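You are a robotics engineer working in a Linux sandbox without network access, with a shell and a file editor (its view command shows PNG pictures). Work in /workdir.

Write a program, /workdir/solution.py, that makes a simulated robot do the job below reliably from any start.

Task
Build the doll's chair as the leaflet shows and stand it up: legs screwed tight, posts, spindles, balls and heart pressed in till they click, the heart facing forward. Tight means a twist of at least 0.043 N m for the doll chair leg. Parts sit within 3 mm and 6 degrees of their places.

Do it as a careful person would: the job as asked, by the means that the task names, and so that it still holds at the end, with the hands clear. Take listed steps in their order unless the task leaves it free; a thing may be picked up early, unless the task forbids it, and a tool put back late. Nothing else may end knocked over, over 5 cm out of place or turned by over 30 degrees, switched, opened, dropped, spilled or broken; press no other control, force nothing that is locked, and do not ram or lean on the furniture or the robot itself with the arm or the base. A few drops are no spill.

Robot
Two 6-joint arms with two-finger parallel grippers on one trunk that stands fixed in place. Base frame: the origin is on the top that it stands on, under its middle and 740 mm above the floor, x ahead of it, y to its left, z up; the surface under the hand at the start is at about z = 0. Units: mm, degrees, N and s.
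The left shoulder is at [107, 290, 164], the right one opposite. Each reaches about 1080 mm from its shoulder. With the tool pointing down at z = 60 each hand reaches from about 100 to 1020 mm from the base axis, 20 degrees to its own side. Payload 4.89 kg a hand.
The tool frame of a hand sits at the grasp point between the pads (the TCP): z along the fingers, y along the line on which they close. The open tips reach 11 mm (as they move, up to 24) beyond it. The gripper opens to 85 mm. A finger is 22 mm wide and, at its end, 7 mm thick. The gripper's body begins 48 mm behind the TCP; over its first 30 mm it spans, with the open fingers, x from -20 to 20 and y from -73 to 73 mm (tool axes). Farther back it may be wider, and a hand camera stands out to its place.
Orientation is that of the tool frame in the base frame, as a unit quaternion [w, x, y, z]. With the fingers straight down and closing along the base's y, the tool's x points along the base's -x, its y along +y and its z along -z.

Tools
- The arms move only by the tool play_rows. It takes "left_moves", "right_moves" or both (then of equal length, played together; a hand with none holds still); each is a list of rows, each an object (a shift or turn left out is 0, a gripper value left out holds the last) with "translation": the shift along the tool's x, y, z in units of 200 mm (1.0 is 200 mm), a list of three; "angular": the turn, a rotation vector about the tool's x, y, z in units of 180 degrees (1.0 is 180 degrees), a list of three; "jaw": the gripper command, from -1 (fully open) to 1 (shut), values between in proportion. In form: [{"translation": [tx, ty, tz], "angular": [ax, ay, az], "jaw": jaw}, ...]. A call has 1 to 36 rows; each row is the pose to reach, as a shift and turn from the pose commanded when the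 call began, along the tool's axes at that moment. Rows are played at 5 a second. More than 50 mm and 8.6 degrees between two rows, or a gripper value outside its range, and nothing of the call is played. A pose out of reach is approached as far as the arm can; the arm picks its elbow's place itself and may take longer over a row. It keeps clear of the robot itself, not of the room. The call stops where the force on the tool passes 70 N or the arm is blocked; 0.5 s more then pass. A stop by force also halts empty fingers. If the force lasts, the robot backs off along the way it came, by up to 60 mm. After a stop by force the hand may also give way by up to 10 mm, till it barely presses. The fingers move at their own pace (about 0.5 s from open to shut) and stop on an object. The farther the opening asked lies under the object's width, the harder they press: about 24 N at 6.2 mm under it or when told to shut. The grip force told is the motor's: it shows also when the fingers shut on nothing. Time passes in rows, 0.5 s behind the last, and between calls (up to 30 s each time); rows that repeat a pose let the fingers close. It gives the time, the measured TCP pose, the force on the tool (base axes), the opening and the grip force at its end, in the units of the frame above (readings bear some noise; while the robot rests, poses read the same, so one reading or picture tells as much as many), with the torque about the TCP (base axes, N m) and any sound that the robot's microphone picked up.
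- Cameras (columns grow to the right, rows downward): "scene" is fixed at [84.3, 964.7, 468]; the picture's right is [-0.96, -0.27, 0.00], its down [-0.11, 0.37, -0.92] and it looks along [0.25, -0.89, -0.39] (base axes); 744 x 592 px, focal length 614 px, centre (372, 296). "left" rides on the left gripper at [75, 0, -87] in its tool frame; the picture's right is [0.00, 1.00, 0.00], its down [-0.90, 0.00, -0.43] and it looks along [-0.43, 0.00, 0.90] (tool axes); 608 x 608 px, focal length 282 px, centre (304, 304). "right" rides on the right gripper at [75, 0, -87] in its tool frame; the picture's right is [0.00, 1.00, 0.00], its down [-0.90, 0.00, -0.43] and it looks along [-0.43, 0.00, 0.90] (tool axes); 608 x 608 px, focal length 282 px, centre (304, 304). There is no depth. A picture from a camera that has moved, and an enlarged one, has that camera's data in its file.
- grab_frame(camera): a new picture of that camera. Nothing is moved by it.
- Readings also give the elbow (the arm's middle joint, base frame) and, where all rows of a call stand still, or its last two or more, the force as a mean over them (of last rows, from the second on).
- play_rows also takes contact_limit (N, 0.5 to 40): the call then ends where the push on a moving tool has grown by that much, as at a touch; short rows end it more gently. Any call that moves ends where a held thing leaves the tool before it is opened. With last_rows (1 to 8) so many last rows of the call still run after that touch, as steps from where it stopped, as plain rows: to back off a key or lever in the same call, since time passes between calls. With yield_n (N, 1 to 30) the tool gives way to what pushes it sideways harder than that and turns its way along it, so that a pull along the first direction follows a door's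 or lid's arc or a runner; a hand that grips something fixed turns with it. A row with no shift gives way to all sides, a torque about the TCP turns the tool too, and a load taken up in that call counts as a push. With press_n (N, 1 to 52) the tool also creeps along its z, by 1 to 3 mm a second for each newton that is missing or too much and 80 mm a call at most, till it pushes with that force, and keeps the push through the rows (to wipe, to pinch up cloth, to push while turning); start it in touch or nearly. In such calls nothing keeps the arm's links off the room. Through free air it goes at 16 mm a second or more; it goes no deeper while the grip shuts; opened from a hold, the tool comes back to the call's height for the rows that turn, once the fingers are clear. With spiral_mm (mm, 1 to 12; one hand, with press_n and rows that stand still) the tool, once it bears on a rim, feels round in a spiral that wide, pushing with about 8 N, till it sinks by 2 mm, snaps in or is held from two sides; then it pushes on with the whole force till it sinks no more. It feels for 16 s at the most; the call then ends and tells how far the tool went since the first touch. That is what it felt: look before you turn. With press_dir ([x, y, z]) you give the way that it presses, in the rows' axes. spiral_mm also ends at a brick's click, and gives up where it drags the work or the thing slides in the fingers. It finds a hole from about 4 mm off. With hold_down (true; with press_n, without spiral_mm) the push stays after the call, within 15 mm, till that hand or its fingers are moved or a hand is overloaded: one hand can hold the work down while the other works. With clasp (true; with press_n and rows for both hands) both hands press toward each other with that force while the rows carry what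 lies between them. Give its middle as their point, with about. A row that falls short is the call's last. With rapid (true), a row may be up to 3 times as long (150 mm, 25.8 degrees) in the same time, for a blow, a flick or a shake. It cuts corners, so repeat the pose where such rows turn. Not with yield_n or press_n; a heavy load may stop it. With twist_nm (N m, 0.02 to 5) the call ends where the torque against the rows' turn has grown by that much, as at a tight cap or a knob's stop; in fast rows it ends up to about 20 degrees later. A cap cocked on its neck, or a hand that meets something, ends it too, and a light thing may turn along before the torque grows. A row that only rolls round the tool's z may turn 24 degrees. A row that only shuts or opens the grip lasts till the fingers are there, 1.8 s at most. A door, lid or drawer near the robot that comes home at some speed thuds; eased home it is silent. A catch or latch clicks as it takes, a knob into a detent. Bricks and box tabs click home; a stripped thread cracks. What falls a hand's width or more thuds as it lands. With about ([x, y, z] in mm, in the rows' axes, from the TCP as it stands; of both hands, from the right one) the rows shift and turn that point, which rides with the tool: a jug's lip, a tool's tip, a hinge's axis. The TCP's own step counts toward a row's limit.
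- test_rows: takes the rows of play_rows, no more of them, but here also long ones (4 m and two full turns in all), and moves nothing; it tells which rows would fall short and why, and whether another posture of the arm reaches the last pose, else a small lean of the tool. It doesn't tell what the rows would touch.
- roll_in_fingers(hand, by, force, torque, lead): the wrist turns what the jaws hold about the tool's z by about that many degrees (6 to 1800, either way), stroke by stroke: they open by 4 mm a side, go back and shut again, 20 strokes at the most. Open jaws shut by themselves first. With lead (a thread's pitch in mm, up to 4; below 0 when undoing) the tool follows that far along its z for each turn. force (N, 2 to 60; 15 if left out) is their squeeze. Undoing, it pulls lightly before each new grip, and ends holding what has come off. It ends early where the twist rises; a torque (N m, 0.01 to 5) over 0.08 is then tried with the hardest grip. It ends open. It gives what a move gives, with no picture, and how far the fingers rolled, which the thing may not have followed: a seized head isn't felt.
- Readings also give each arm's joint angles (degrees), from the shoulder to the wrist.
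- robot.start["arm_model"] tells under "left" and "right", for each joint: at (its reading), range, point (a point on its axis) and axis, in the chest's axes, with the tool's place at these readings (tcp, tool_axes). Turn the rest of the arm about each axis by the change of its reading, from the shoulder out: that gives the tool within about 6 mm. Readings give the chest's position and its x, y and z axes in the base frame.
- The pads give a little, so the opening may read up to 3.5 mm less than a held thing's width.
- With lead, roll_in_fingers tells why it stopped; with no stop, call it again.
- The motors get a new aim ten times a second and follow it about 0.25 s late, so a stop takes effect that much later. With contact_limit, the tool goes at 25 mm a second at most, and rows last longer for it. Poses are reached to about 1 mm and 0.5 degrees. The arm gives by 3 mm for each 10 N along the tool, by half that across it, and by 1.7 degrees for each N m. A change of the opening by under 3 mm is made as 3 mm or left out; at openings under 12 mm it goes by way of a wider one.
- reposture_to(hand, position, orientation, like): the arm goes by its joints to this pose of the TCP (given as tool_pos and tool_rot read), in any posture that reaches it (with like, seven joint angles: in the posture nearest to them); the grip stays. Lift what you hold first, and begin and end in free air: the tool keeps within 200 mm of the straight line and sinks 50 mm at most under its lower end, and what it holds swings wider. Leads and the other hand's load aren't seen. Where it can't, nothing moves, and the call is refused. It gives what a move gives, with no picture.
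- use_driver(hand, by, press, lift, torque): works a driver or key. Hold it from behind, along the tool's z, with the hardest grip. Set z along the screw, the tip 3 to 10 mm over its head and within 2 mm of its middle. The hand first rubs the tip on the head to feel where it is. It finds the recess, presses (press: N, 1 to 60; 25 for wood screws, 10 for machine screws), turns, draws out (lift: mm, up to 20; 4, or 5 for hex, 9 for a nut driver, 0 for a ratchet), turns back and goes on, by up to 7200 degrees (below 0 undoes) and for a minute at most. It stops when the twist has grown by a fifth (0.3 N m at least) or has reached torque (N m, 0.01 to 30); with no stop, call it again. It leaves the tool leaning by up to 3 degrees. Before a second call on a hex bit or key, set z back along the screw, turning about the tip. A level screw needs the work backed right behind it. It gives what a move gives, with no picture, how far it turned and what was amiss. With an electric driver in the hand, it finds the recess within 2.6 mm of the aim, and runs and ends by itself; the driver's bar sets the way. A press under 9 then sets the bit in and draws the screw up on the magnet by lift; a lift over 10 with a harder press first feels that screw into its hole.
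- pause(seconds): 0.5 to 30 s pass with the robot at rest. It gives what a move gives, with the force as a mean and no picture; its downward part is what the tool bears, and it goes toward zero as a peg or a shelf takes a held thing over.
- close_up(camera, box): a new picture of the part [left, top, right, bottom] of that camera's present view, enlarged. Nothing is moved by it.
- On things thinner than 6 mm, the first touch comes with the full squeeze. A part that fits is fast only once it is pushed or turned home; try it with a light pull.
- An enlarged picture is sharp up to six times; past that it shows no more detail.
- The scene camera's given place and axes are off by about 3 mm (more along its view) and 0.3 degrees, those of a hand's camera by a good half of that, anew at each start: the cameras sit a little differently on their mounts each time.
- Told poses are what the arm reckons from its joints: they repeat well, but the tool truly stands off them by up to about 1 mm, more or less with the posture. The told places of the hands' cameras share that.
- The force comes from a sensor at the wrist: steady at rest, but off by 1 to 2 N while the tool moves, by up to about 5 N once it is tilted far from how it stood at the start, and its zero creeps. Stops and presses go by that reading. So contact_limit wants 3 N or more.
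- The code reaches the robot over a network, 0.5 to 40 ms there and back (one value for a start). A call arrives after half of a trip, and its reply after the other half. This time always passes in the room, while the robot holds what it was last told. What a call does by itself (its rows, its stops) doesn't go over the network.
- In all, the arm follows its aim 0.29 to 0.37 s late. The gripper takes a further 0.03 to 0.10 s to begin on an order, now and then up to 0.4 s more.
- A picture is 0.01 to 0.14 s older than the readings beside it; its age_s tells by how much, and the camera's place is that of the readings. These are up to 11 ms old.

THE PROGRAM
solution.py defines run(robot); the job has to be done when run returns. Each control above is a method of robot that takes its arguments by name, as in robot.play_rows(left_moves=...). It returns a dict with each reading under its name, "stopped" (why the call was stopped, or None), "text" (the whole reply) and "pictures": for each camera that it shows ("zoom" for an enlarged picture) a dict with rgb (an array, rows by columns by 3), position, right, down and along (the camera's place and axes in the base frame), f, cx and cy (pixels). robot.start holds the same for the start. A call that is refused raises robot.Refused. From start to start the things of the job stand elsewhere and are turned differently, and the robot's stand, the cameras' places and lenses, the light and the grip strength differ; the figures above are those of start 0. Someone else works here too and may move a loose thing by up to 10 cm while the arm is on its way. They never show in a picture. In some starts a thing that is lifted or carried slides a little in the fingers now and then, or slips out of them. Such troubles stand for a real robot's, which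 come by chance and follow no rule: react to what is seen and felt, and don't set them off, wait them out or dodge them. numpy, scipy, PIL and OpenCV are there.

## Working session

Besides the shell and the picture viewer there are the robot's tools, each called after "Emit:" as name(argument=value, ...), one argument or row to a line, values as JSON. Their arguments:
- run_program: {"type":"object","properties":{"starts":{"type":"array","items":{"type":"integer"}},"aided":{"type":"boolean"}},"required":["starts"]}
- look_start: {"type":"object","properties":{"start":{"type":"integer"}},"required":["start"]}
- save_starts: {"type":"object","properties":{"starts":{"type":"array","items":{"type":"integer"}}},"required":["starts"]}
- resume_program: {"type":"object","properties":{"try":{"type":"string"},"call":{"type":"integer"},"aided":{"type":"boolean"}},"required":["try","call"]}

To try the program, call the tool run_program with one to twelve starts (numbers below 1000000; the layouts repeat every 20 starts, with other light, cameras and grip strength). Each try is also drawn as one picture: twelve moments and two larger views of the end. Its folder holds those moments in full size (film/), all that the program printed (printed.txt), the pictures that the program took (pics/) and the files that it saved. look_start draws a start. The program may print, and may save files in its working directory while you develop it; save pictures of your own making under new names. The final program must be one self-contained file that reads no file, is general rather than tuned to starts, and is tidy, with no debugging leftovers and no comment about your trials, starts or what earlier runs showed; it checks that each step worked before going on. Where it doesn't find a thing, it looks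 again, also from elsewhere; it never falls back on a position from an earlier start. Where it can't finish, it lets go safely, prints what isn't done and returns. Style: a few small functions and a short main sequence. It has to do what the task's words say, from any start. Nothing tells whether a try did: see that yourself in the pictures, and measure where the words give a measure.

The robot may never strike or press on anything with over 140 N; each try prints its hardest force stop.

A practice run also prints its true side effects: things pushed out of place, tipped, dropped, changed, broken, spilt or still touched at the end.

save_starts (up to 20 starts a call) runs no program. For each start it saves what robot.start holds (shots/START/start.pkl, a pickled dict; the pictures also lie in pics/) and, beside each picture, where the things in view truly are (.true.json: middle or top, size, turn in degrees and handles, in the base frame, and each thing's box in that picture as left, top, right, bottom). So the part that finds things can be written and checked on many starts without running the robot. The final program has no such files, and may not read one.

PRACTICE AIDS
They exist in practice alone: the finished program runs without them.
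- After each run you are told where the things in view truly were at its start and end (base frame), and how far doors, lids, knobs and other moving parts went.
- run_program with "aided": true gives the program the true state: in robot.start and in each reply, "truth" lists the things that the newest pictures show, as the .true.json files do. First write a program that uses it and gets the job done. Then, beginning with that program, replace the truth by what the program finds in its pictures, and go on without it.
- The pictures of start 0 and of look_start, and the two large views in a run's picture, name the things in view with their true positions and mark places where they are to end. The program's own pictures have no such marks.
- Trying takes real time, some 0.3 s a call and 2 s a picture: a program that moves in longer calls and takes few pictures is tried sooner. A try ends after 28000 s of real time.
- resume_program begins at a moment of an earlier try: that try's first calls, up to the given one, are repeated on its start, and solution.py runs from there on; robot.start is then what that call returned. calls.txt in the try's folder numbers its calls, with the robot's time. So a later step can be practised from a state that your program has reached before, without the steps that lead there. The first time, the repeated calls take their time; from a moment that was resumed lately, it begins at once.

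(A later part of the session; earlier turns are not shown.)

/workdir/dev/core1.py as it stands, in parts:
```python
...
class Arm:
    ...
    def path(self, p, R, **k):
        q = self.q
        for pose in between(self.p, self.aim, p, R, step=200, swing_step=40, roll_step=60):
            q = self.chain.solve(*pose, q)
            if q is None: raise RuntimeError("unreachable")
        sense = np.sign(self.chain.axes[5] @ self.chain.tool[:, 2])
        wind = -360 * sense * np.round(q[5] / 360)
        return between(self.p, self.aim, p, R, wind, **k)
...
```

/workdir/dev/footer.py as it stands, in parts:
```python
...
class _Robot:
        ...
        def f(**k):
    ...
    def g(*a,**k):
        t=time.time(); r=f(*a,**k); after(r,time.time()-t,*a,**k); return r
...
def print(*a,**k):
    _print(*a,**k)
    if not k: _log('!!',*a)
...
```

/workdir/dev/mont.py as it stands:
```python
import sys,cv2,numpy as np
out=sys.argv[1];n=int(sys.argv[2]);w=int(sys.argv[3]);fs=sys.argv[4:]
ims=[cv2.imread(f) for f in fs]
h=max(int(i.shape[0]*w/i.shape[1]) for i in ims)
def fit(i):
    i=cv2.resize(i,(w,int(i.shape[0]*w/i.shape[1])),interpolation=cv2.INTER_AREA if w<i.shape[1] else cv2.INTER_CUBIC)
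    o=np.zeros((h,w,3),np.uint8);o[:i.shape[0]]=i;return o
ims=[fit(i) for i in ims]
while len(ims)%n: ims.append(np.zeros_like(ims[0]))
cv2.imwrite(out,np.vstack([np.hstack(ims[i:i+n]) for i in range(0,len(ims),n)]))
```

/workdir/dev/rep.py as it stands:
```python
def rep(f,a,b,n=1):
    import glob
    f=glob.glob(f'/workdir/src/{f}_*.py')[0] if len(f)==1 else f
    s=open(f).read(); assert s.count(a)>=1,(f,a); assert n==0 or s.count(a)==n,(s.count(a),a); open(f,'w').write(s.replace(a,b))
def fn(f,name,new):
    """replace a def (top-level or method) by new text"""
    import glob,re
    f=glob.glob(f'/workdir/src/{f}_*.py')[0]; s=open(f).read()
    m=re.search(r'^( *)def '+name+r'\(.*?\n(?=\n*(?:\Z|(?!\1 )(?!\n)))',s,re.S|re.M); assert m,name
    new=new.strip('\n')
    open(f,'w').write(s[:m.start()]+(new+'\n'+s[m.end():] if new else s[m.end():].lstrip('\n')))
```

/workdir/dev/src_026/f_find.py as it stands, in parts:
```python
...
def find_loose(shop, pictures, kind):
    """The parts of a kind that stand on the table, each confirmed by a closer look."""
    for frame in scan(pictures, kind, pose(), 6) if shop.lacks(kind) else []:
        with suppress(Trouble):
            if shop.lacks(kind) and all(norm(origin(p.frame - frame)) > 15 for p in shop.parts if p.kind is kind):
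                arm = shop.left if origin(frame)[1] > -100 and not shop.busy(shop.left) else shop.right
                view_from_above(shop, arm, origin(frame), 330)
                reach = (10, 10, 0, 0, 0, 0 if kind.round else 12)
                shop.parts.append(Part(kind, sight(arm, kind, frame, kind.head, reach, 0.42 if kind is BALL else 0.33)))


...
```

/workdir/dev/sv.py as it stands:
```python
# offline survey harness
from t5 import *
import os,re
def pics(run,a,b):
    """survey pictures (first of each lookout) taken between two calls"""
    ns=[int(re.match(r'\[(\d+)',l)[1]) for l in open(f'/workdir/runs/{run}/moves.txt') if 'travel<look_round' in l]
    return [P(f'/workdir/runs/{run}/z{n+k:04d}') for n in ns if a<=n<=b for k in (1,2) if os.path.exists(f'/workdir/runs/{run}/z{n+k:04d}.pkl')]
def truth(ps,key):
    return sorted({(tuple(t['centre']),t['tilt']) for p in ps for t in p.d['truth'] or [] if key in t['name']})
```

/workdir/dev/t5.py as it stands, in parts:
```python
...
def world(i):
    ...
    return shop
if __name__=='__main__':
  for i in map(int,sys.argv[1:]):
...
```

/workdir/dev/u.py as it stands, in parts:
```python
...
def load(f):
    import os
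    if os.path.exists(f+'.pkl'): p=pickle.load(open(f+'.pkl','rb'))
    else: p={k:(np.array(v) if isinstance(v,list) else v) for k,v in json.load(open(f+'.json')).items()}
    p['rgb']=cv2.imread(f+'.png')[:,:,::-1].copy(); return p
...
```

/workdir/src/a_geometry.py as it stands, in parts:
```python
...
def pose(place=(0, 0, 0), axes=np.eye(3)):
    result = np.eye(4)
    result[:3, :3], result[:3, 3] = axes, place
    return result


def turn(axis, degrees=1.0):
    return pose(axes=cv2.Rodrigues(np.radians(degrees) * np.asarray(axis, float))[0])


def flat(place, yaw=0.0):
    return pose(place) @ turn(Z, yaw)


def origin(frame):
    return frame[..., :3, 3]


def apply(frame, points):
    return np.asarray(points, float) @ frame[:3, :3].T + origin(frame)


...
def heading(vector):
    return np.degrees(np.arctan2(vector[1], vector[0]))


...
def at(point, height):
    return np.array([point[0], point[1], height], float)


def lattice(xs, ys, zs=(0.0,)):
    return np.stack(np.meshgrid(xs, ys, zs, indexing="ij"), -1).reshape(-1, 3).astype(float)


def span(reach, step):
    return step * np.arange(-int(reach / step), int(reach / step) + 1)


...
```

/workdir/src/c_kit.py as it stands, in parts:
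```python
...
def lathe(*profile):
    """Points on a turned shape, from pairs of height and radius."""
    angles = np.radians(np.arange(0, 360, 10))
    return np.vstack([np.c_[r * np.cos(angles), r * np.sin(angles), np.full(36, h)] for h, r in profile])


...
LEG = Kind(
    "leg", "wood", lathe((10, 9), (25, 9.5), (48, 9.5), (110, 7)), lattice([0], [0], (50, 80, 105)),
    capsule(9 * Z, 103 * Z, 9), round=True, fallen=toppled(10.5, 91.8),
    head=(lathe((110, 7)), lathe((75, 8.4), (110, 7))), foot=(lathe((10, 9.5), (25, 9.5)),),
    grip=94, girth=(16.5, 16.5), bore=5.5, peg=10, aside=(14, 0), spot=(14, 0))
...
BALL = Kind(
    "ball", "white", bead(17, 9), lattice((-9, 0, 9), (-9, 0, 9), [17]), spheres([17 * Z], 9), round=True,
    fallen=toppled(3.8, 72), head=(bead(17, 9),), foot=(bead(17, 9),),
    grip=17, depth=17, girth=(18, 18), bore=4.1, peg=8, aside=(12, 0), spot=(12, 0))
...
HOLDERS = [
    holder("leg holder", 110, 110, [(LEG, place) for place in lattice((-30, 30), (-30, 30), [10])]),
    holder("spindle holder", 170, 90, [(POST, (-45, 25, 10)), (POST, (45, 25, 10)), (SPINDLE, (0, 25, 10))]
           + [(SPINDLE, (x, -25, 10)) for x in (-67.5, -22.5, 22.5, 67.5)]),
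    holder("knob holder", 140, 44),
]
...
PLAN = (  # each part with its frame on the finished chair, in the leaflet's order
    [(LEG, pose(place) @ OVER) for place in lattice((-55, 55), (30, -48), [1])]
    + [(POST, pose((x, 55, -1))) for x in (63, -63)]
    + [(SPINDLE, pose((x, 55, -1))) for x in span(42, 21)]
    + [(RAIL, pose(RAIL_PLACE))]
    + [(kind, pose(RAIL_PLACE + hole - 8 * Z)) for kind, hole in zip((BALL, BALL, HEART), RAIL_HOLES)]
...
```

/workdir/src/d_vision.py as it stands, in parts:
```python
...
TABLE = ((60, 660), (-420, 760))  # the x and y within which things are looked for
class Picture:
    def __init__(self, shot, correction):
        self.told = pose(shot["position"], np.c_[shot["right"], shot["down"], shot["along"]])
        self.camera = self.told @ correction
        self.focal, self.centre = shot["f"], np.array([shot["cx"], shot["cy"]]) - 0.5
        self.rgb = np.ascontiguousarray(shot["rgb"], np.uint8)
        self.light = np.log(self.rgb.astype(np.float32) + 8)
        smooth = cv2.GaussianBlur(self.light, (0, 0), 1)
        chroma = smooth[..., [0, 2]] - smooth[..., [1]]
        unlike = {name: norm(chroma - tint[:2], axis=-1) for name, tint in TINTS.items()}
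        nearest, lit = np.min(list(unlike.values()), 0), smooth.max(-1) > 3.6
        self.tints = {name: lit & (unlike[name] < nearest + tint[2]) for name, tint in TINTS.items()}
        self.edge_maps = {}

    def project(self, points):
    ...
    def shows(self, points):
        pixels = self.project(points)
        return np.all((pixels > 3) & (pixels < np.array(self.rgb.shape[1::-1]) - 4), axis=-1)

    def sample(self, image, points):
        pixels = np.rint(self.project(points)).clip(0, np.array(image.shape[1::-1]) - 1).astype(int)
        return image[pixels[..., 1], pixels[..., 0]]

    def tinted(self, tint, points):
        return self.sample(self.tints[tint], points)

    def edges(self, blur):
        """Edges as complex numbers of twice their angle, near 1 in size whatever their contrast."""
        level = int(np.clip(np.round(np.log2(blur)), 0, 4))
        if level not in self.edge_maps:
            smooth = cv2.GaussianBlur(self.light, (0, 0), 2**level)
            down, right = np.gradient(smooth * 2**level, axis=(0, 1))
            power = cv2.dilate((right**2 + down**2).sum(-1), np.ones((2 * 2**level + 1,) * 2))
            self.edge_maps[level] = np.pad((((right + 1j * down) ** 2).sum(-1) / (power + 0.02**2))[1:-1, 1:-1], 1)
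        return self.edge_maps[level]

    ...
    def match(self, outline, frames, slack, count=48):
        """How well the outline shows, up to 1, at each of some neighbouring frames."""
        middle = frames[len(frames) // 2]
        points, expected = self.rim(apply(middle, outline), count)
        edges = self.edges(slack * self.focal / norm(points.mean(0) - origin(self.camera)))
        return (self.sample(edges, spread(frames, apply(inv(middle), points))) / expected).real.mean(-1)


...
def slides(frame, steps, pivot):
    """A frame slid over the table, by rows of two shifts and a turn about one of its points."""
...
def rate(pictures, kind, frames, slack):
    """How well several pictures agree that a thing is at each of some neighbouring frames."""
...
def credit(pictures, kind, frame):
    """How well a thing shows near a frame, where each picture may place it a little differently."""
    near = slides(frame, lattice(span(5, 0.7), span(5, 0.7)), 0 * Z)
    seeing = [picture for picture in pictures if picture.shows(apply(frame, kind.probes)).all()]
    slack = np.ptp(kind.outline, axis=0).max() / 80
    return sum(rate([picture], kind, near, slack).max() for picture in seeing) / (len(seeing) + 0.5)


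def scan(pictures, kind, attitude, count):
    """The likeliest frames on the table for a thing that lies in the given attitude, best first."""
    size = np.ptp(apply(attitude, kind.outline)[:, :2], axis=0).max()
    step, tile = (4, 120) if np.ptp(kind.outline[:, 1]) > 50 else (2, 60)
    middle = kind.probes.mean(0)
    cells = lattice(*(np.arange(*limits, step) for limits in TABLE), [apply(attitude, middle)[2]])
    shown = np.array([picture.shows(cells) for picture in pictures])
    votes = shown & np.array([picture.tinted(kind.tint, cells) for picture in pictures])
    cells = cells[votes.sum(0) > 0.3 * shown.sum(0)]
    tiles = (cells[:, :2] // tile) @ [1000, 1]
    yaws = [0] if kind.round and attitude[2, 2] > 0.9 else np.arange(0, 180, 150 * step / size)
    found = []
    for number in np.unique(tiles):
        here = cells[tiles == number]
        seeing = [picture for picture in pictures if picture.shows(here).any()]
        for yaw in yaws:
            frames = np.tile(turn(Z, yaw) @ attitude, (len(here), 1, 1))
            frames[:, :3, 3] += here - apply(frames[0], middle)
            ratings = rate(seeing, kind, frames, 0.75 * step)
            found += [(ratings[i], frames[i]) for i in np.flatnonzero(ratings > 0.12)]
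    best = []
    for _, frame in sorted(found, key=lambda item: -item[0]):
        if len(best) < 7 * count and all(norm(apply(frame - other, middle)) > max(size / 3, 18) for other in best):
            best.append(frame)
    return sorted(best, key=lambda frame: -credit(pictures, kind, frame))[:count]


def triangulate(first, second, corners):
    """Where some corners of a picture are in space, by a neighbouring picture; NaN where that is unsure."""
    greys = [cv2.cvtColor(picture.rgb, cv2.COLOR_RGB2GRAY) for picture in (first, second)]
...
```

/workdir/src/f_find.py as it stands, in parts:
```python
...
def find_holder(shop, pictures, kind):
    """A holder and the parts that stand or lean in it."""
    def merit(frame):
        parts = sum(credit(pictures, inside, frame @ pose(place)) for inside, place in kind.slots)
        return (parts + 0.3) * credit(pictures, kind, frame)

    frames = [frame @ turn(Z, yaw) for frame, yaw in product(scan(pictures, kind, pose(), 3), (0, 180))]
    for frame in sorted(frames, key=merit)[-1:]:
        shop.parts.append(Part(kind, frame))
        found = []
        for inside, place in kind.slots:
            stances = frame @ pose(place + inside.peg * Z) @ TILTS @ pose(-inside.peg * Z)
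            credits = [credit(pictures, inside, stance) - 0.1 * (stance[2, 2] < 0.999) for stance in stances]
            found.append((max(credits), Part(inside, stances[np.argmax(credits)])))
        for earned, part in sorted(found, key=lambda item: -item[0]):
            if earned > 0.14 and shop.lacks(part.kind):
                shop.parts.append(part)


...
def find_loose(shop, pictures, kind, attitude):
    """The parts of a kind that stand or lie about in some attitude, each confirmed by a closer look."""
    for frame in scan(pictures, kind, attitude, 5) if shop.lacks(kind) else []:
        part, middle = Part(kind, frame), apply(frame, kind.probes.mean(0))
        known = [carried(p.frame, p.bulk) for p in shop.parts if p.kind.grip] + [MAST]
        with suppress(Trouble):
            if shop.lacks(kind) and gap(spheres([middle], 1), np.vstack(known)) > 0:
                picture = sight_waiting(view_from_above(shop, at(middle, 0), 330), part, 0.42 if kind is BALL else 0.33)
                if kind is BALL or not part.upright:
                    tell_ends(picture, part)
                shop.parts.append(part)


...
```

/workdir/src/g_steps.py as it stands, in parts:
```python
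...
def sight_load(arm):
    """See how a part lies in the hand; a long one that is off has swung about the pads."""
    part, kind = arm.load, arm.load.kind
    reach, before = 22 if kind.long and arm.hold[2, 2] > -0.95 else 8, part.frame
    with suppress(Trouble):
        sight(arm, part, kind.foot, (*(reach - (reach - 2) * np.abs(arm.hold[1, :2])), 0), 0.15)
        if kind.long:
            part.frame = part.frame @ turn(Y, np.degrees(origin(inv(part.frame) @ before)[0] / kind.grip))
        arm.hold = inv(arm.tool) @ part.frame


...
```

```bash
cd /workdir/dev; python3 - <<'E'
from rep import *
rep('d','np.ptp(kind.outline[:, 1]) > 50','np.ptp(kind.outline[:, 1]) > 40')
rep('d','level = int(np.clip(np.round(np.log2(blur)), 0, 4))','level = round(np.log2(np.clip(blur, 1, 16)))')
rep('/workdir/dev/sv.py','''    return [P(f'/workdir/runs/{run}/z{n+k:04d}') for n in ns if a<=n<=b for k in (1,2) if os.path.exists(f'/workdir/runs/{run}/z{n+k:04d}.pkl')]
''','''    ps=[P(f'/workdir/runs/{run}/z{n+k:04d}') for n in ns if a<=n<=b for k in (1,2) if os.path.exists(f'/workdir/runs/{run}/z{n+k:04d}.pkl')]
    st=glob.glob(f'/workdir/runs/{run}/state*.pkl')
    if st and a>50:
        arms=pickle.load(open(st[0],'rb'))['arms']
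        for p in ps: p.camera=p.told@arms[p.d['hand']=='right'][1]
    return ps
''')
E
python3 - <<'E'
from sv import *
shop=world(10); shop.seat.fitted=PLAN[:4]
for a,b in ((284,310),):
    ps=pics('027_start30',a,b); shop.parts=[]
    for k in HOLDERS:
        t=time.time(); find_holder(shop,ps,k); h=[p for p in shop.parts if p.kind is k][0]; print(k.name,round(time.time()-t),origin(h.frame),np.array([credit(ps,i,h.frame@pose(pl)) for i,pl in k.slots]))
    print([(p.kind.name,origin(p.frame).round().tolist()) for p in shop.parts])
E
./mv 027_start30 284 322 | cut -c1-80
```

```text
leg holder 4 [194.99 203.71   0.  ] [0.08 0.08 0.06 0.05]
spindle holder 4 [431.91 601.     0.  ] [0.   0.   0.12 0.   0.04 0.14 0.15]
knob holder 4 [404. 173.   0.] []
[('leg holder', [195.0, 204.0, 0.0]), ('spindle holder', [432.0, 601.0, 0.0]), ('spindle', [405.0, 534.0, 10.0]), ('spindle', [406.0, 579.0, 10.0]), ('knob holder', [404.0, 173.0, 0.0])]
[284|518.0] l let_go<fit p=[222.9,4.9,166.5] q6=71.7 F=[-0.5,0.6,1.0] T=[-0.08,-
[285|522.4] l travel<fold p=[-13.1,256.0,490.0] q6=112.9 F=[-0.2,0.5,0.2] T=[-0.
[286|528.4] r travel<look_round p=[280.2,-160.9,430.8] q6=26.7 F=[0.0,-1.3,-0.5]
[289|531.4] r travel<look_round p=[430.5,-39.9,429.9] q6=31.3 F=[0.2,-1.4,-0.4] 
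[292|532.8] r sound_out<look_round p=[402.3,-4.9,429.7] q6=36.3 F=[0.9,-0.8,-0.4
[295|534.3] r sound_out<look_round p=[458.4,-4.6,430.8] q6=33.0 F=[0.2,-1.8,-0.4
[298|539.3] r travel<fold p=[-12.6,-257.6,488.2] q6=73.9 F=[1.1,-0.9,-1.7] T=[0.
[299|542.8] l travel<look_round p=[280.3,191.6,430.5] q6=21.4 F=[-0.3,-0.3,-0.2]
[302|545.5] l travel<look_round p=[439.9,205.3,429.9] q6=11.9 F=[-0.6,0.6,0.1] T
[305|546.9] l sound_out<look_round p=[411.7,170.0,430.0] q6=17.6 F=[0.7,0.2,0.1]
[308|548.5] l sound_out<look_round p=[468.5,170.7,429.9] q6=15.4 F=[-0.3,0.1,0.1
[311|582.0] l travel<view_from_above p=[483.8,-91.2,328.6] q6=9.1 F=[0.1,0.6,0.2
[313|587.9] l travel<view_from_above p=[181.1,-79.4,330.6] q6=1.4 F=[0.5,0.3,0.0
[315|592.2] l travel<view_from_above p=[495.0,192.3,330.5] q6=11.9 F=[0.1,-0.3,-
[317|595.5] l travel<view_from_above p=[476.4,59.9,330.0] q6=26.9 F=[0.6,0.5,-0.
[319|600.6] l travel<fold p=[-12.6,257.0,490.4] q6=68.2 F=[0.2,0.0,-0.1] T=[0.01
[320|603.8] r travel<look_round p=[239.7,-211.1,430.6] q6=20.6 F=[-0.4,-1.0,-0.2
```

```bash
cd /workdir/dev; cat > t11.py <<'E'
from sv import *
def surveys(run):
    ns=[int(re.match(r'\[(\d+)',l)[1]) for l in open(f'/workdir/runs/{run}/moves.txt') if 'r travel<look_round' in l and re.search(r'p=\[2[78]\d\.\d, -1[56]',l)]
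    return [pics(run,n,n+24)[:8] for n in ns]
if __name__=='__main__':
  for run in sys.argv[1:]:
    for ps in surveys(run)[:2]:
        out=[]
        for k,key in zip(HOLDERS,('leg holder','spindle holder','knob holder')):
            T=[t for p in ps for t in p.d['truth'] if key in t['name']][0]; f=flat(at(T['centre'],0),T['yaw'])
            near=slides(f,lattice(span(4,2),span(4,2)),0*Z); pr=apply(f,k.probes)
            c=scan(ps,k,pose(),3); rank=[i for i,g in enumerate(c) if norm(origin(g-f))<10]
            out.append(f"{key[:4]} rank{rank} rate {rate(ps,k,near,3).max():.2f} cr {credit(ps,k,f):.2f} oth {max([0]+[credit(ps,k,g) for g in c if norm(origin(g-f))>10]):.2f} tint {''.join(str(p.tinted('wood',pr).sum()) for p in ps if p.shows(pr).all())} mid {''.join(str(int(p.tinted('wood',pr.mean(0)))) for p in ps if p.shows(pr.mean(0)))}")
        print(run[4:],' | '.join(out),flush=True)
E
python3 t11.py 027_start30 026_start24 026_start33 > o1.txt 2>&1 & python3 t11.py 026_start38 026_start52 026_start77 > o2.txt 2>&1; wait; cat o1.txt o2.txt; R=../runs/027_start30; python3 mont.py m.jpg 4 400 $R/z0287.png $R/z0290.png $R/z0300.png $R/z0301.png
```

```text
Traceback (most recent call last):
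  File "/workdir/dev/t11.py", line 10, in <module>
    T=[t for p in ps for t in p.d['truth'] if key in t['name']][0]; f=flat(at(T['centre'],0),T['yaw'])
      ~~~~~~~~~~~~~~~~~~~~~~~~~~~~~~~~~~~~~~~~~~~~~~~~~~~~~~~~~^^^
IndexError: list index out of range
Traceback (most recent call last):
  File "/workdir/dev/t11.py", line 10, in <module>
    T=[t for p in ps for t in p.d['truth'] if key in t['name']][0]; f=flat(at(T['centre'],0),T['yaw'])
      ~~~~~~~~~~~~~~~~~~~~~~~~~~~~~~~~~~~~~~~~~~~~~~~~~~~~~~~~~^^^
IndexError: list index out of range
```

View /workdir/dev/m.jpg

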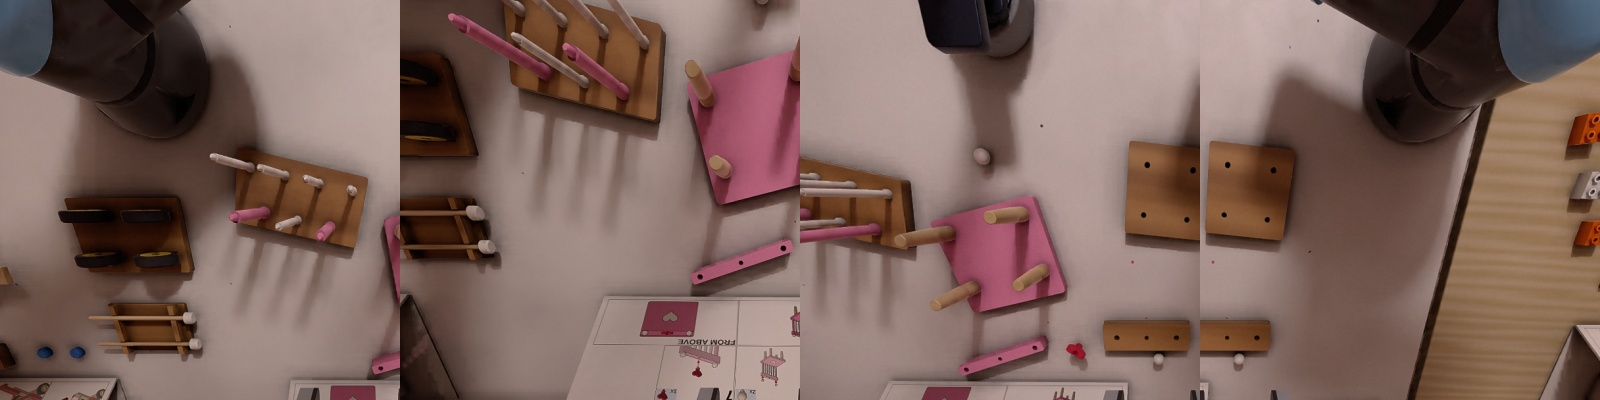

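```bash
cd /workdir/dev; python3 - <<'E'
from rep import *
rep('/workdir/dev/t11.py',"T=[t for p in ps for t in p.d['truth'] if key in t['name']][0]; f=flat(at(T['centre'],0),T['yaw'])","f=[p.frame for p in world(int(run.split('start')[1])%20).parts if p.kind is k][0]\n            if k is HOLDERS[1]: f=max((f,f@pose(50*Y)),key=lambda g:credit(ps,k,g))")
rep('/workdir/dev/t11.py',",'knob holder'","")
E
python3 t11.py 027_start30 026_start24 026_start33 > o1.txt 2>&1 & python3 t11.py 026_start38 026_start52 026_start77 > o2.txt 2>&1; wait; cat o1.txt o2.txt
```

```text
start30 leg  rank[0] rate 0.47 cr 0.36 oth 0.26 tint 66 mid 111111 | spin rank[1] rate 0.27 cr 0.22 oth 0.26 tint 5 mid 101
start30 leg  rank[0] rate 0.51 cr 0.43 oth 0.25 tint 66 mid 111111 | spin rank[] rate 0.29 cr 0.22 oth 0.24 tint 5 mid 101
start24 leg  rank[2] rate 0.23 cr 0.15 oth 0.25 tint 6 mid 111 | spin rank[0] rate 0.40 cr 0.29 oth 0.21 tint 54 mid 11
start24 leg  rank[1] rate 0.27 cr 0.16 oth 0.26 tint 6 mid 111 | spin rank[0] rate 0.30 cr 0.28 oth 0.24 tint 54 mid 11
start33 leg  rank[0] rate 0.42 cr 0.27 oth 0.25 tint 66 mid 11 | spin rank[0] rate 0.37 cr 0.32 oth 0.14 tint 6454 mid 11111
start33 leg  rank[0] rate 0.52 cr 0.35 oth 0.28 tint 66 mid 11 | spin rank[0] rate 0.43 cr 0.32 oth 0.19 tint 6454 mid 11111
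start38 leg  rank[1] rate 0.33 cr 0.25 oth 0.26 tint 6 mid 1111 | spin rank[0] rate 0.32 cr 0.21 oth 0.14 tint 5 mid 11111
start38 leg  rank[0] rate 0.41 cr 0.30 oth 0.24 tint 6 mid 1111 | spin rank[0] rate 0.33 cr 0.26 oth 0.14 tint 55 mid 11111
start52 leg  rank[0] rate 0.38 cr 0.31 oth 0.26 tint 66 mid 111 | spin rank[0] rate 0.37 cr 0.32 oth 0.18 tint 645 mid 11111
start52 leg  rank[0] rate 0.59 cr 0.42 oth 0.25 tint 66 mid 111 | spin rank[0] rate 0.43 cr 0.32 oth 0.20 tint 656 mid 11110
start77 leg  rank[0] rate 0.35 cr 0.24 oth 0.24 tint 66 mid 11111 | spin rank[] rate 0.31 cr 0.28 oth 0.23 tint 545 mid 11111
start77 leg  rank[0] rate 0.37 cr 0.30 oth 0.25 tint 6 mid 11111 | spin rank[0] rate 0.39 cr 0.29 oth 0.23 tint 546 mid 11111
```

```bash
cd /workdir/dev; python3 - <<'E'
from rep import *
fn('d','scan','''
def scan(pictures, kind, attitude, count):
    """The likeliest frames on the table for a thing that lies in the given attitude, best first."""
    size = np.ptp(apply(attitude, kind.outline)[:, :2], axis=0).max()
    step, tile = (4, 120) if np.ptp(kind.outline[:, 1]) > 40 else (2, 60)
    middle = kind.probes.mean(0)
    cells = lattice(*(np.arange(*limits, step) for limits in TABLE), [apply(attitude, middle)[2]])
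    cells = cells[agreement(pictures, kind.tint, cells) > 0.3]
    if kind.tint == "white":
        cells = cells[agreement(pictures, "uneven", cells) > 0.6]
    tiles = (cells[:, :2] // tile) @ [1000, 1]
    yaws = [0] if kind.round and attitude[2, 2] > 0.9 else np.arange(0, 180, 150 * step / size)
    found = []
    for number in np.unique(tiles):
        here = cells[tiles == number]
        seeing = [picture for picture in pictures if picture.shows(here).any()]
        ring = lathe((0, 0.7 * size + 10))[::4]
        alone = 1 - 0.7 * agreement(seeing, kind.tint, here[:, None] + ring).mean(1) * (kind.tint != "white")
        for yaw in yaws:
            frames = np.tile(turn(Z, yaw) @ attitude, (len(here), 1, 1))
            frames[:, :3, 3] += here - apply(frames[0], middle)
            ratings = alone * rate(seeing, kind, frames, 0.75 * step)
            found += [(ratings[i], alone[i], frames[i]) for i in np.argsort(-ratings)[:20] if ratings[i] > 0.1]
    best = []
    for _, alone, frame in sorted(found, key=lambda item: -item[0]):
        if len(best) < 7 * count and all(norm(apply(frame - other, middle)) > max(size / 3, 18) for _, other in best):
            best.append((alone * credit(pictures, kind, frame), frame))
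    return [frame for _, frame in sorted(best, key=lambda item: -item[0])[:count]]
''')
rep('d','def scan(','''def agreement(pictures, tint, points):
    """The share of the pictures of some points that show them in a tint."""
    shown = np.array([picture.shows(points) for picture in pictures])
    return (shown & [picture.tinted(tint, points) for picture in pictures]).sum(0) / np.maximum(shown.sum(0), 1)


def scan(''')
rep('d','''        self.edge_maps = {}
''','''        self.tints["uneven"] = cv2.morphologyEx(smooth.mean(-1), cv2.MORPH_GRADIENT, np.ones((17, 17))) > 0.1
        self.edge_maps = {}
''')
rep('f','scan(pictures, kind, pose(), 3)','scan(pictures, kind, pose(), 6)')
rep('g','''            part.frame = part.frame @ turn(Y, np.degrees(origin(inv(part.frame) @ before)[0] / kind.grip))
''','''            offset = origin(inv(part.frame) @ before)[0]
            part.frame = part.frame @ turn(Y, np.degrees(offset / kind.grip) * (abs(offset) > 2.5))
''')
E
cat >> t11.py <<'E'
        if 'ball' in str(truth(ps,'ball')) or 1:
            t=time.time(); c=scan(ps,BALL,pose(),5); B=np.array([b[0] for b in truth(ps,'ball')]); print('   balls',[(round(norm(B[:,:2]-origin(g)[:2],axis=1).min()),round(float(credit(ps,BALL,g)),2)) for g in c],agreement(ps,'uneven',B+[0,0,4]),f'{time.time()-t:.0f}s',np.mean([p.tints['uneven'].mean() for p in ps]).round(2))
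E
python3 t11.py 027_start30 026_start24 026_start33 > o1.txt 2>&1 & python3 t11.py 026_start38 026_start52 026_start77 > o2.txt 2>&1; wait; cat o1.txt o2.txt | sed -E 's/ tint [0-9]+ mid [0-9]+//g'
```

```text
start30 leg  rank[0] rate 0.47 cr 0.36 oth 0.26 | spin rank[0] rate 0.27 cr 0.22 oth 0.26
   balls [(2, 0.42), (1, 0.34), (17, 0.23), (117, 0.18), (302, 0.18)] [1. 1.] 2s 0.58
start30 leg  rank[0] rate 0.51 cr 0.43 oth 0.28 | spin rank[0] rate 0.29 cr 0.22 oth 0.22
   balls [(2, 0.41), (1, 0.35), (518, 0.19), (249, 0.19), (302, 0.18)] [1. 1.] 2s 0.59
start24 leg  rank[1] rate 0.23 cr 0.15 oth 0.25 | spin rank[0] rate 0.40 cr 0.29 oth 0.21
   balls [(2, 0.39), (2, 0.33), (16, 0.24), (251, 0.22), (254, 0.2)] [1. 1.] 2s 0.57
start24 leg  rank[1] rate 0.27 cr 0.16 oth 0.26 | spin rank[0] rate 0.30 cr 0.28 oth 0.24
   balls [(1, 0.37), (2, 0.34), (254, 0.21), (249, 0.2), (319, 0.19)] [1. 1.] 2s 0.58
start33 leg  rank[0] rate 0.42 cr 0.27 oth 0.25 | spin rank[0] rate 0.37 cr 0.32 oth 0.17
   balls [(743, 0.24), (5, 0.22), (951, 0.21), (735, 0.2), (4, 0.2)] [1. 1.] 2s 0.54
start33 leg  rank[0] rate 0.52 cr 0.35 oth 0.27 | spin rank[0] rate 0.43 cr 0.32 oth 0.19
   balls [(2, 0.23), (747, 0.23), (1, 0.21), (731, 0.2), (207, 0.18)] [1. 1.] 2s 0.55
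start38 leg  rank[0] rate 0.33 cr 0.25 oth 0.26 | spin rank[0] rate 0.32 cr 0.21 oth 0.14
   balls [(2, 0.31), (3, 0.31), (311, 0.24), (316, 0.19), (22, 0.19)] [1. 1.] 2s 0.54
start38 leg  rank[0] rate 0.41 cr 0.30 oth 0.24 | spin rank[0] rate 0.33 cr 0.26 oth 0.14
   balls [(2, 0.34), (1, 0.3), (311, 0.22), (185, 0.19), (392, 0.18)] [1. 1.] 2s 0.55
start52 leg  rank[0] rate 0.38 cr 0.31 oth 0.26 | spin rank[0] rate 0.37 cr 0.32 oth 0.18
   balls [(1, 0.37), (2, 0.32), (73, 0.2), (582, 0.19), (232, 0.18)] [1. 1.] 2s 0.5
start52 leg  rank[0] rate 0.59 cr 0.42 oth 0.25 | spin rank[0] rate 0.43 cr 0.32 oth 0.20
   balls [(1, 0.37), (537, 0.25), (4, 0.24), (581, 0.2), (527, 0.19)] [1. 1.] 2s 0.52
start77 leg  rank[2] rate 0.35 cr 0.24 oth 0.24 | spin rank[] rate 0.31 cr 0.28 oth 0.23
   balls [(6, 0.39), (1, 0.32), (225, 0.18), (323, 0.18), (402, 0.18)] [1. 1.] 2s 0.56
start77 leg  rank[] rate 0.37 cr 0.30 oth 0.24 | spin rank[0] rate 0.39 cr 0.29 oth 0.23
   balls [(1, 0.4), (1, 0.28), (323, 0.23), (402, 0.2), (253, 0.18)] [1. 1.] 2s 0.57
```

```bash
cd /workdir/dev; python3 - <<'E'
from t11 import *
def chroma(ps,pts):
    v=[]
    for p in ps:
        s=cv2.GaussianBlur(p.light,(0,0),1); c=np.dstack([s[...,[0,2]]-s[...,[1]],s.mean(-1)]); v+=list(p.sample(c,pts[p.shows(pts)]))
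    v=np.array(v); return np.percentile(v[:,:2],[20,50,80],axis=0).T.round(2).tolist()
for run in '027_start30 026_start24 026_start33 026_start38 026_start52 026_start77'.split():
    ps=surveys(run)[0]; w=world(int(run.split('start')[1])%20)
    pts=lambda ks:np.vstack([apply(p.frame,p.kind.probes) for p in w.parts if p.kind in ks])
    print(run[9:],'hold',chroma(ps,pts(HOLDERS)),'leg',chroma(ps,pts([LEG])),'side',chroma(ps,lattice(range(100,500,20),(700,740))))
E
```

```text
30 hold [[0.4, 0.43, 0.47], [-0.49, -0.43, -0.35]] leg [[0.25, 0.27, 0.41], [-0.4, -0.32, -0.26]] side [[0.16, 0.24, 0.25], [-0.32, -0.29, -0.07]]
24 hold [[0.38, 0.43, 0.61], [-0.61, -0.48, -0.35]] leg [[0.27, 0.37, 0.41], [-0.52, -0.43, -0.35]] side [[0.19, 0.19, 0.2], [-0.27, -0.25, -0.25]]
33 hold [[0.32, 0.41, 0.48], [-0.49, -0.46, -0.26]] leg [[0.24, 0.38, 0.41], [-0.51, -0.38, -0.29]] side [[0.09, 0.1, 0.1], [-0.02, -0.01, -0.01]]
38 hold [[0.37, 0.43, 0.57], [-0.49, -0.37, -0.31]] leg [[0.27, 0.34, 0.39], [-0.33, -0.27, -0.23]] side [[0.18, 0.19, 0.2], [-0.21, -0.19, -0.16]]
52 hold [[0.39, 0.42, 0.46], [-0.59, -0.49, -0.42]] leg [[0.33, 0.39, 0.42], [-0.51, -0.41, -0.35]] side [[0.21, 0.33, 0.35], [-0.35, -0.31, -0.27]]
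77 hold [[0.43, 0.52, 0.69], [-0.69, -0.61, -0.5]] leg [[0.33, 0.4, 0.46], [-0.55, -0.49, -0.39]] side [[0.24, 0.25, 0.26], [-0.37, -0.34, -0.3]]
```

```bash
cd /workdir/dev; python3 - <<'E'
from rep import *
rep('d','''        ring = lathe((0, 0.7 * size + 10))[::4]
        alone = 1 - 0.7 * agreement(seeing, kind.tint, here[:, None] + ring).mean(1) * (kind.tint != "white")
''','''        alone = np.max([picture.stands_out(here, 0.7 * size + 10) for picture in seeing], 0).clip(kind.tint == "white")
''')
rep('d','''        chroma = smooth[..., [0, 2]] - smooth[..., [1]]
        unlike = {name: norm(chroma -''','''        self.chroma = smooth[..., [0, 2]] - smooth[..., [1]]
        unlike = {name: norm(self.chroma -''')
rep('d','''    def edges(self''','''    def stands_out(self, points, radius):
        """The share of a ring round each point that differs from it in colour."""
        ring = self.sample(self.chroma, points + lathe((0, radius))[::4, None])
        return self.shows(points) * (norm(ring - self.sample(self.chroma, points), axis=-1) > 0.17).mean(0)

    def edges(self''')
rep('f','scan(pictures, kind, attitude, 5)','scan(pictures, kind, attitude, 7)')
rep('/workdir/dev/t11.py',"if 'ball' in str(truth(ps,'ball')) or 1:","if 'rank[]' in str(out): print(origin(f),heading(f[:,0]),[(origin(g)[:2].round().tolist(),round(heading(g[:,0]))) for g in c])\n        if 0:")
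E
python3 t11.py 027_start30 026_start24 026_start33 > o1.txt 2>&1 & python3 t11.py 026_start38 026_start52 026_start77 > o2.txt 2>&1; wait; cat o1.txt o2.txt | sed -E 's/ tint [0-9]+ mid [0-9]+//g'
```

```text
start30 leg  rank[0] rate 0.47 cr 0.36 oth 0.26 | spin rank[0] rate 0.27 cr 0.22 oth 0.20
start30 leg  rank[0] rate 0.51 cr 0.43 oth 0.28 | spin rank[0] rate 0.29 cr 0.22 oth 0.12
start24 leg  rank[2] rate 0.23 cr 0.15 oth 0.25 | spin rank[0] rate 0.40 cr 0.29 oth 0.14
start24 leg  rank[1] rate 0.27 cr 0.16 oth 0.26 | spin rank[0] rate 0.30 cr 0.28 oth 0.15
start33 leg  rank[0] rate 0.42 cr 0.27 oth 0.25 | spin rank[0] rate 0.37 cr 0.32 oth 0.14
start33 leg  rank[0] rate 0.52 cr 0.35 oth 0.28 | spin rank[0] rate 0.43 cr 0.32 oth 0.19
start38 leg  rank[1] rate 0.33 cr 0.25 oth 0.26 | spin rank[0] rate 0.32 cr 0.21 oth 0.14
start38 leg  rank[0] rate 0.41 cr 0.30 oth 0.24 | spin rank[0] rate 0.33 cr 0.26 oth 0.14
start52 leg  rank[0] rate 0.38 cr 0.31 oth 0.26 | spin rank[0] rate 0.37 cr 0.32 oth 0.18
start52 leg  rank[0] rate 0.59 cr 0.42 oth 0.25 | spin rank[0] rate 0.43 cr 0.32 oth 0.20
start77 leg  rank[0] rate 0.35 cr 0.24 oth 0.24 | spin rank[] rate 0.31 cr 0.28 oth 0.22
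[ 394.71 -164.28    0.  ] -65.71417484434872 [([409.0, -163.0], 113), ([308.0, -391.0], 88), ([209.0, 281.0], 106)]
start77 leg  rank[0] rate 0.37 cr 0.30 oth 0.25 | spin rank[0] rate 0.39 cr 0.29 oth 0.16
```

```bash
cd /workdir; ls dev src runs | head -100; cat dev/inject.py; wc -l src/*.py
```

```text
dev:
__pycache__
aid1.py
core1.py
footer.py
inject.py
k1.py
layouts.png
layouts.py
lg
lib.py
lib0.py
m.jpg
m2.jpg
mk
mont.py
mv
o1.txt
o2.txt
rep.py
src_026
src_held
sv.py
t1.py
t10.py
t11.py
t2.py
t3.py
t4.py
t5.py
t6.py
t7.py
t8.py
t9.py
u.py

runs:
002_start1
003_start9
004_start9
005_start9
006_start9
007_start9
008_start9
009_start9
010_start9
011_start9
012_start9
013_start9
014_start9
015_start0
015_start12
015_start13
015_start15
015_start19
015_start3
015_start4
015_start5
016_start6
017_start6
018_start0
019_start6
020_start6
021_start6
022_start0
022_start13
022_start2
022_start7
023_start0
024_start0
025_start1
025_start3
025_start4
025_start5
026_start24
026_start30
026_start33
026_start38
026_start52
026_start77
027_start30

src:
a_geometry.py
b_kinematics.py
c_kit.py
d_vision.py
e_arm.py
f_find.py
g_steps.py
h_main.py
_fit0=fit
def fit(shop):
    if len(shop.seat.fitted)>=4: raise SystemExit
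    _fit0(shop)
   96 src/a_geometry.py
   67 src/b_kinematics.py
  136 src/c_kit.py
  186 src/d_vision.py
  262 src/e_arm.py
  207 src/f_find.py
  363 src/g_steps.py
   60 src/h_main.py
 1377 total
```

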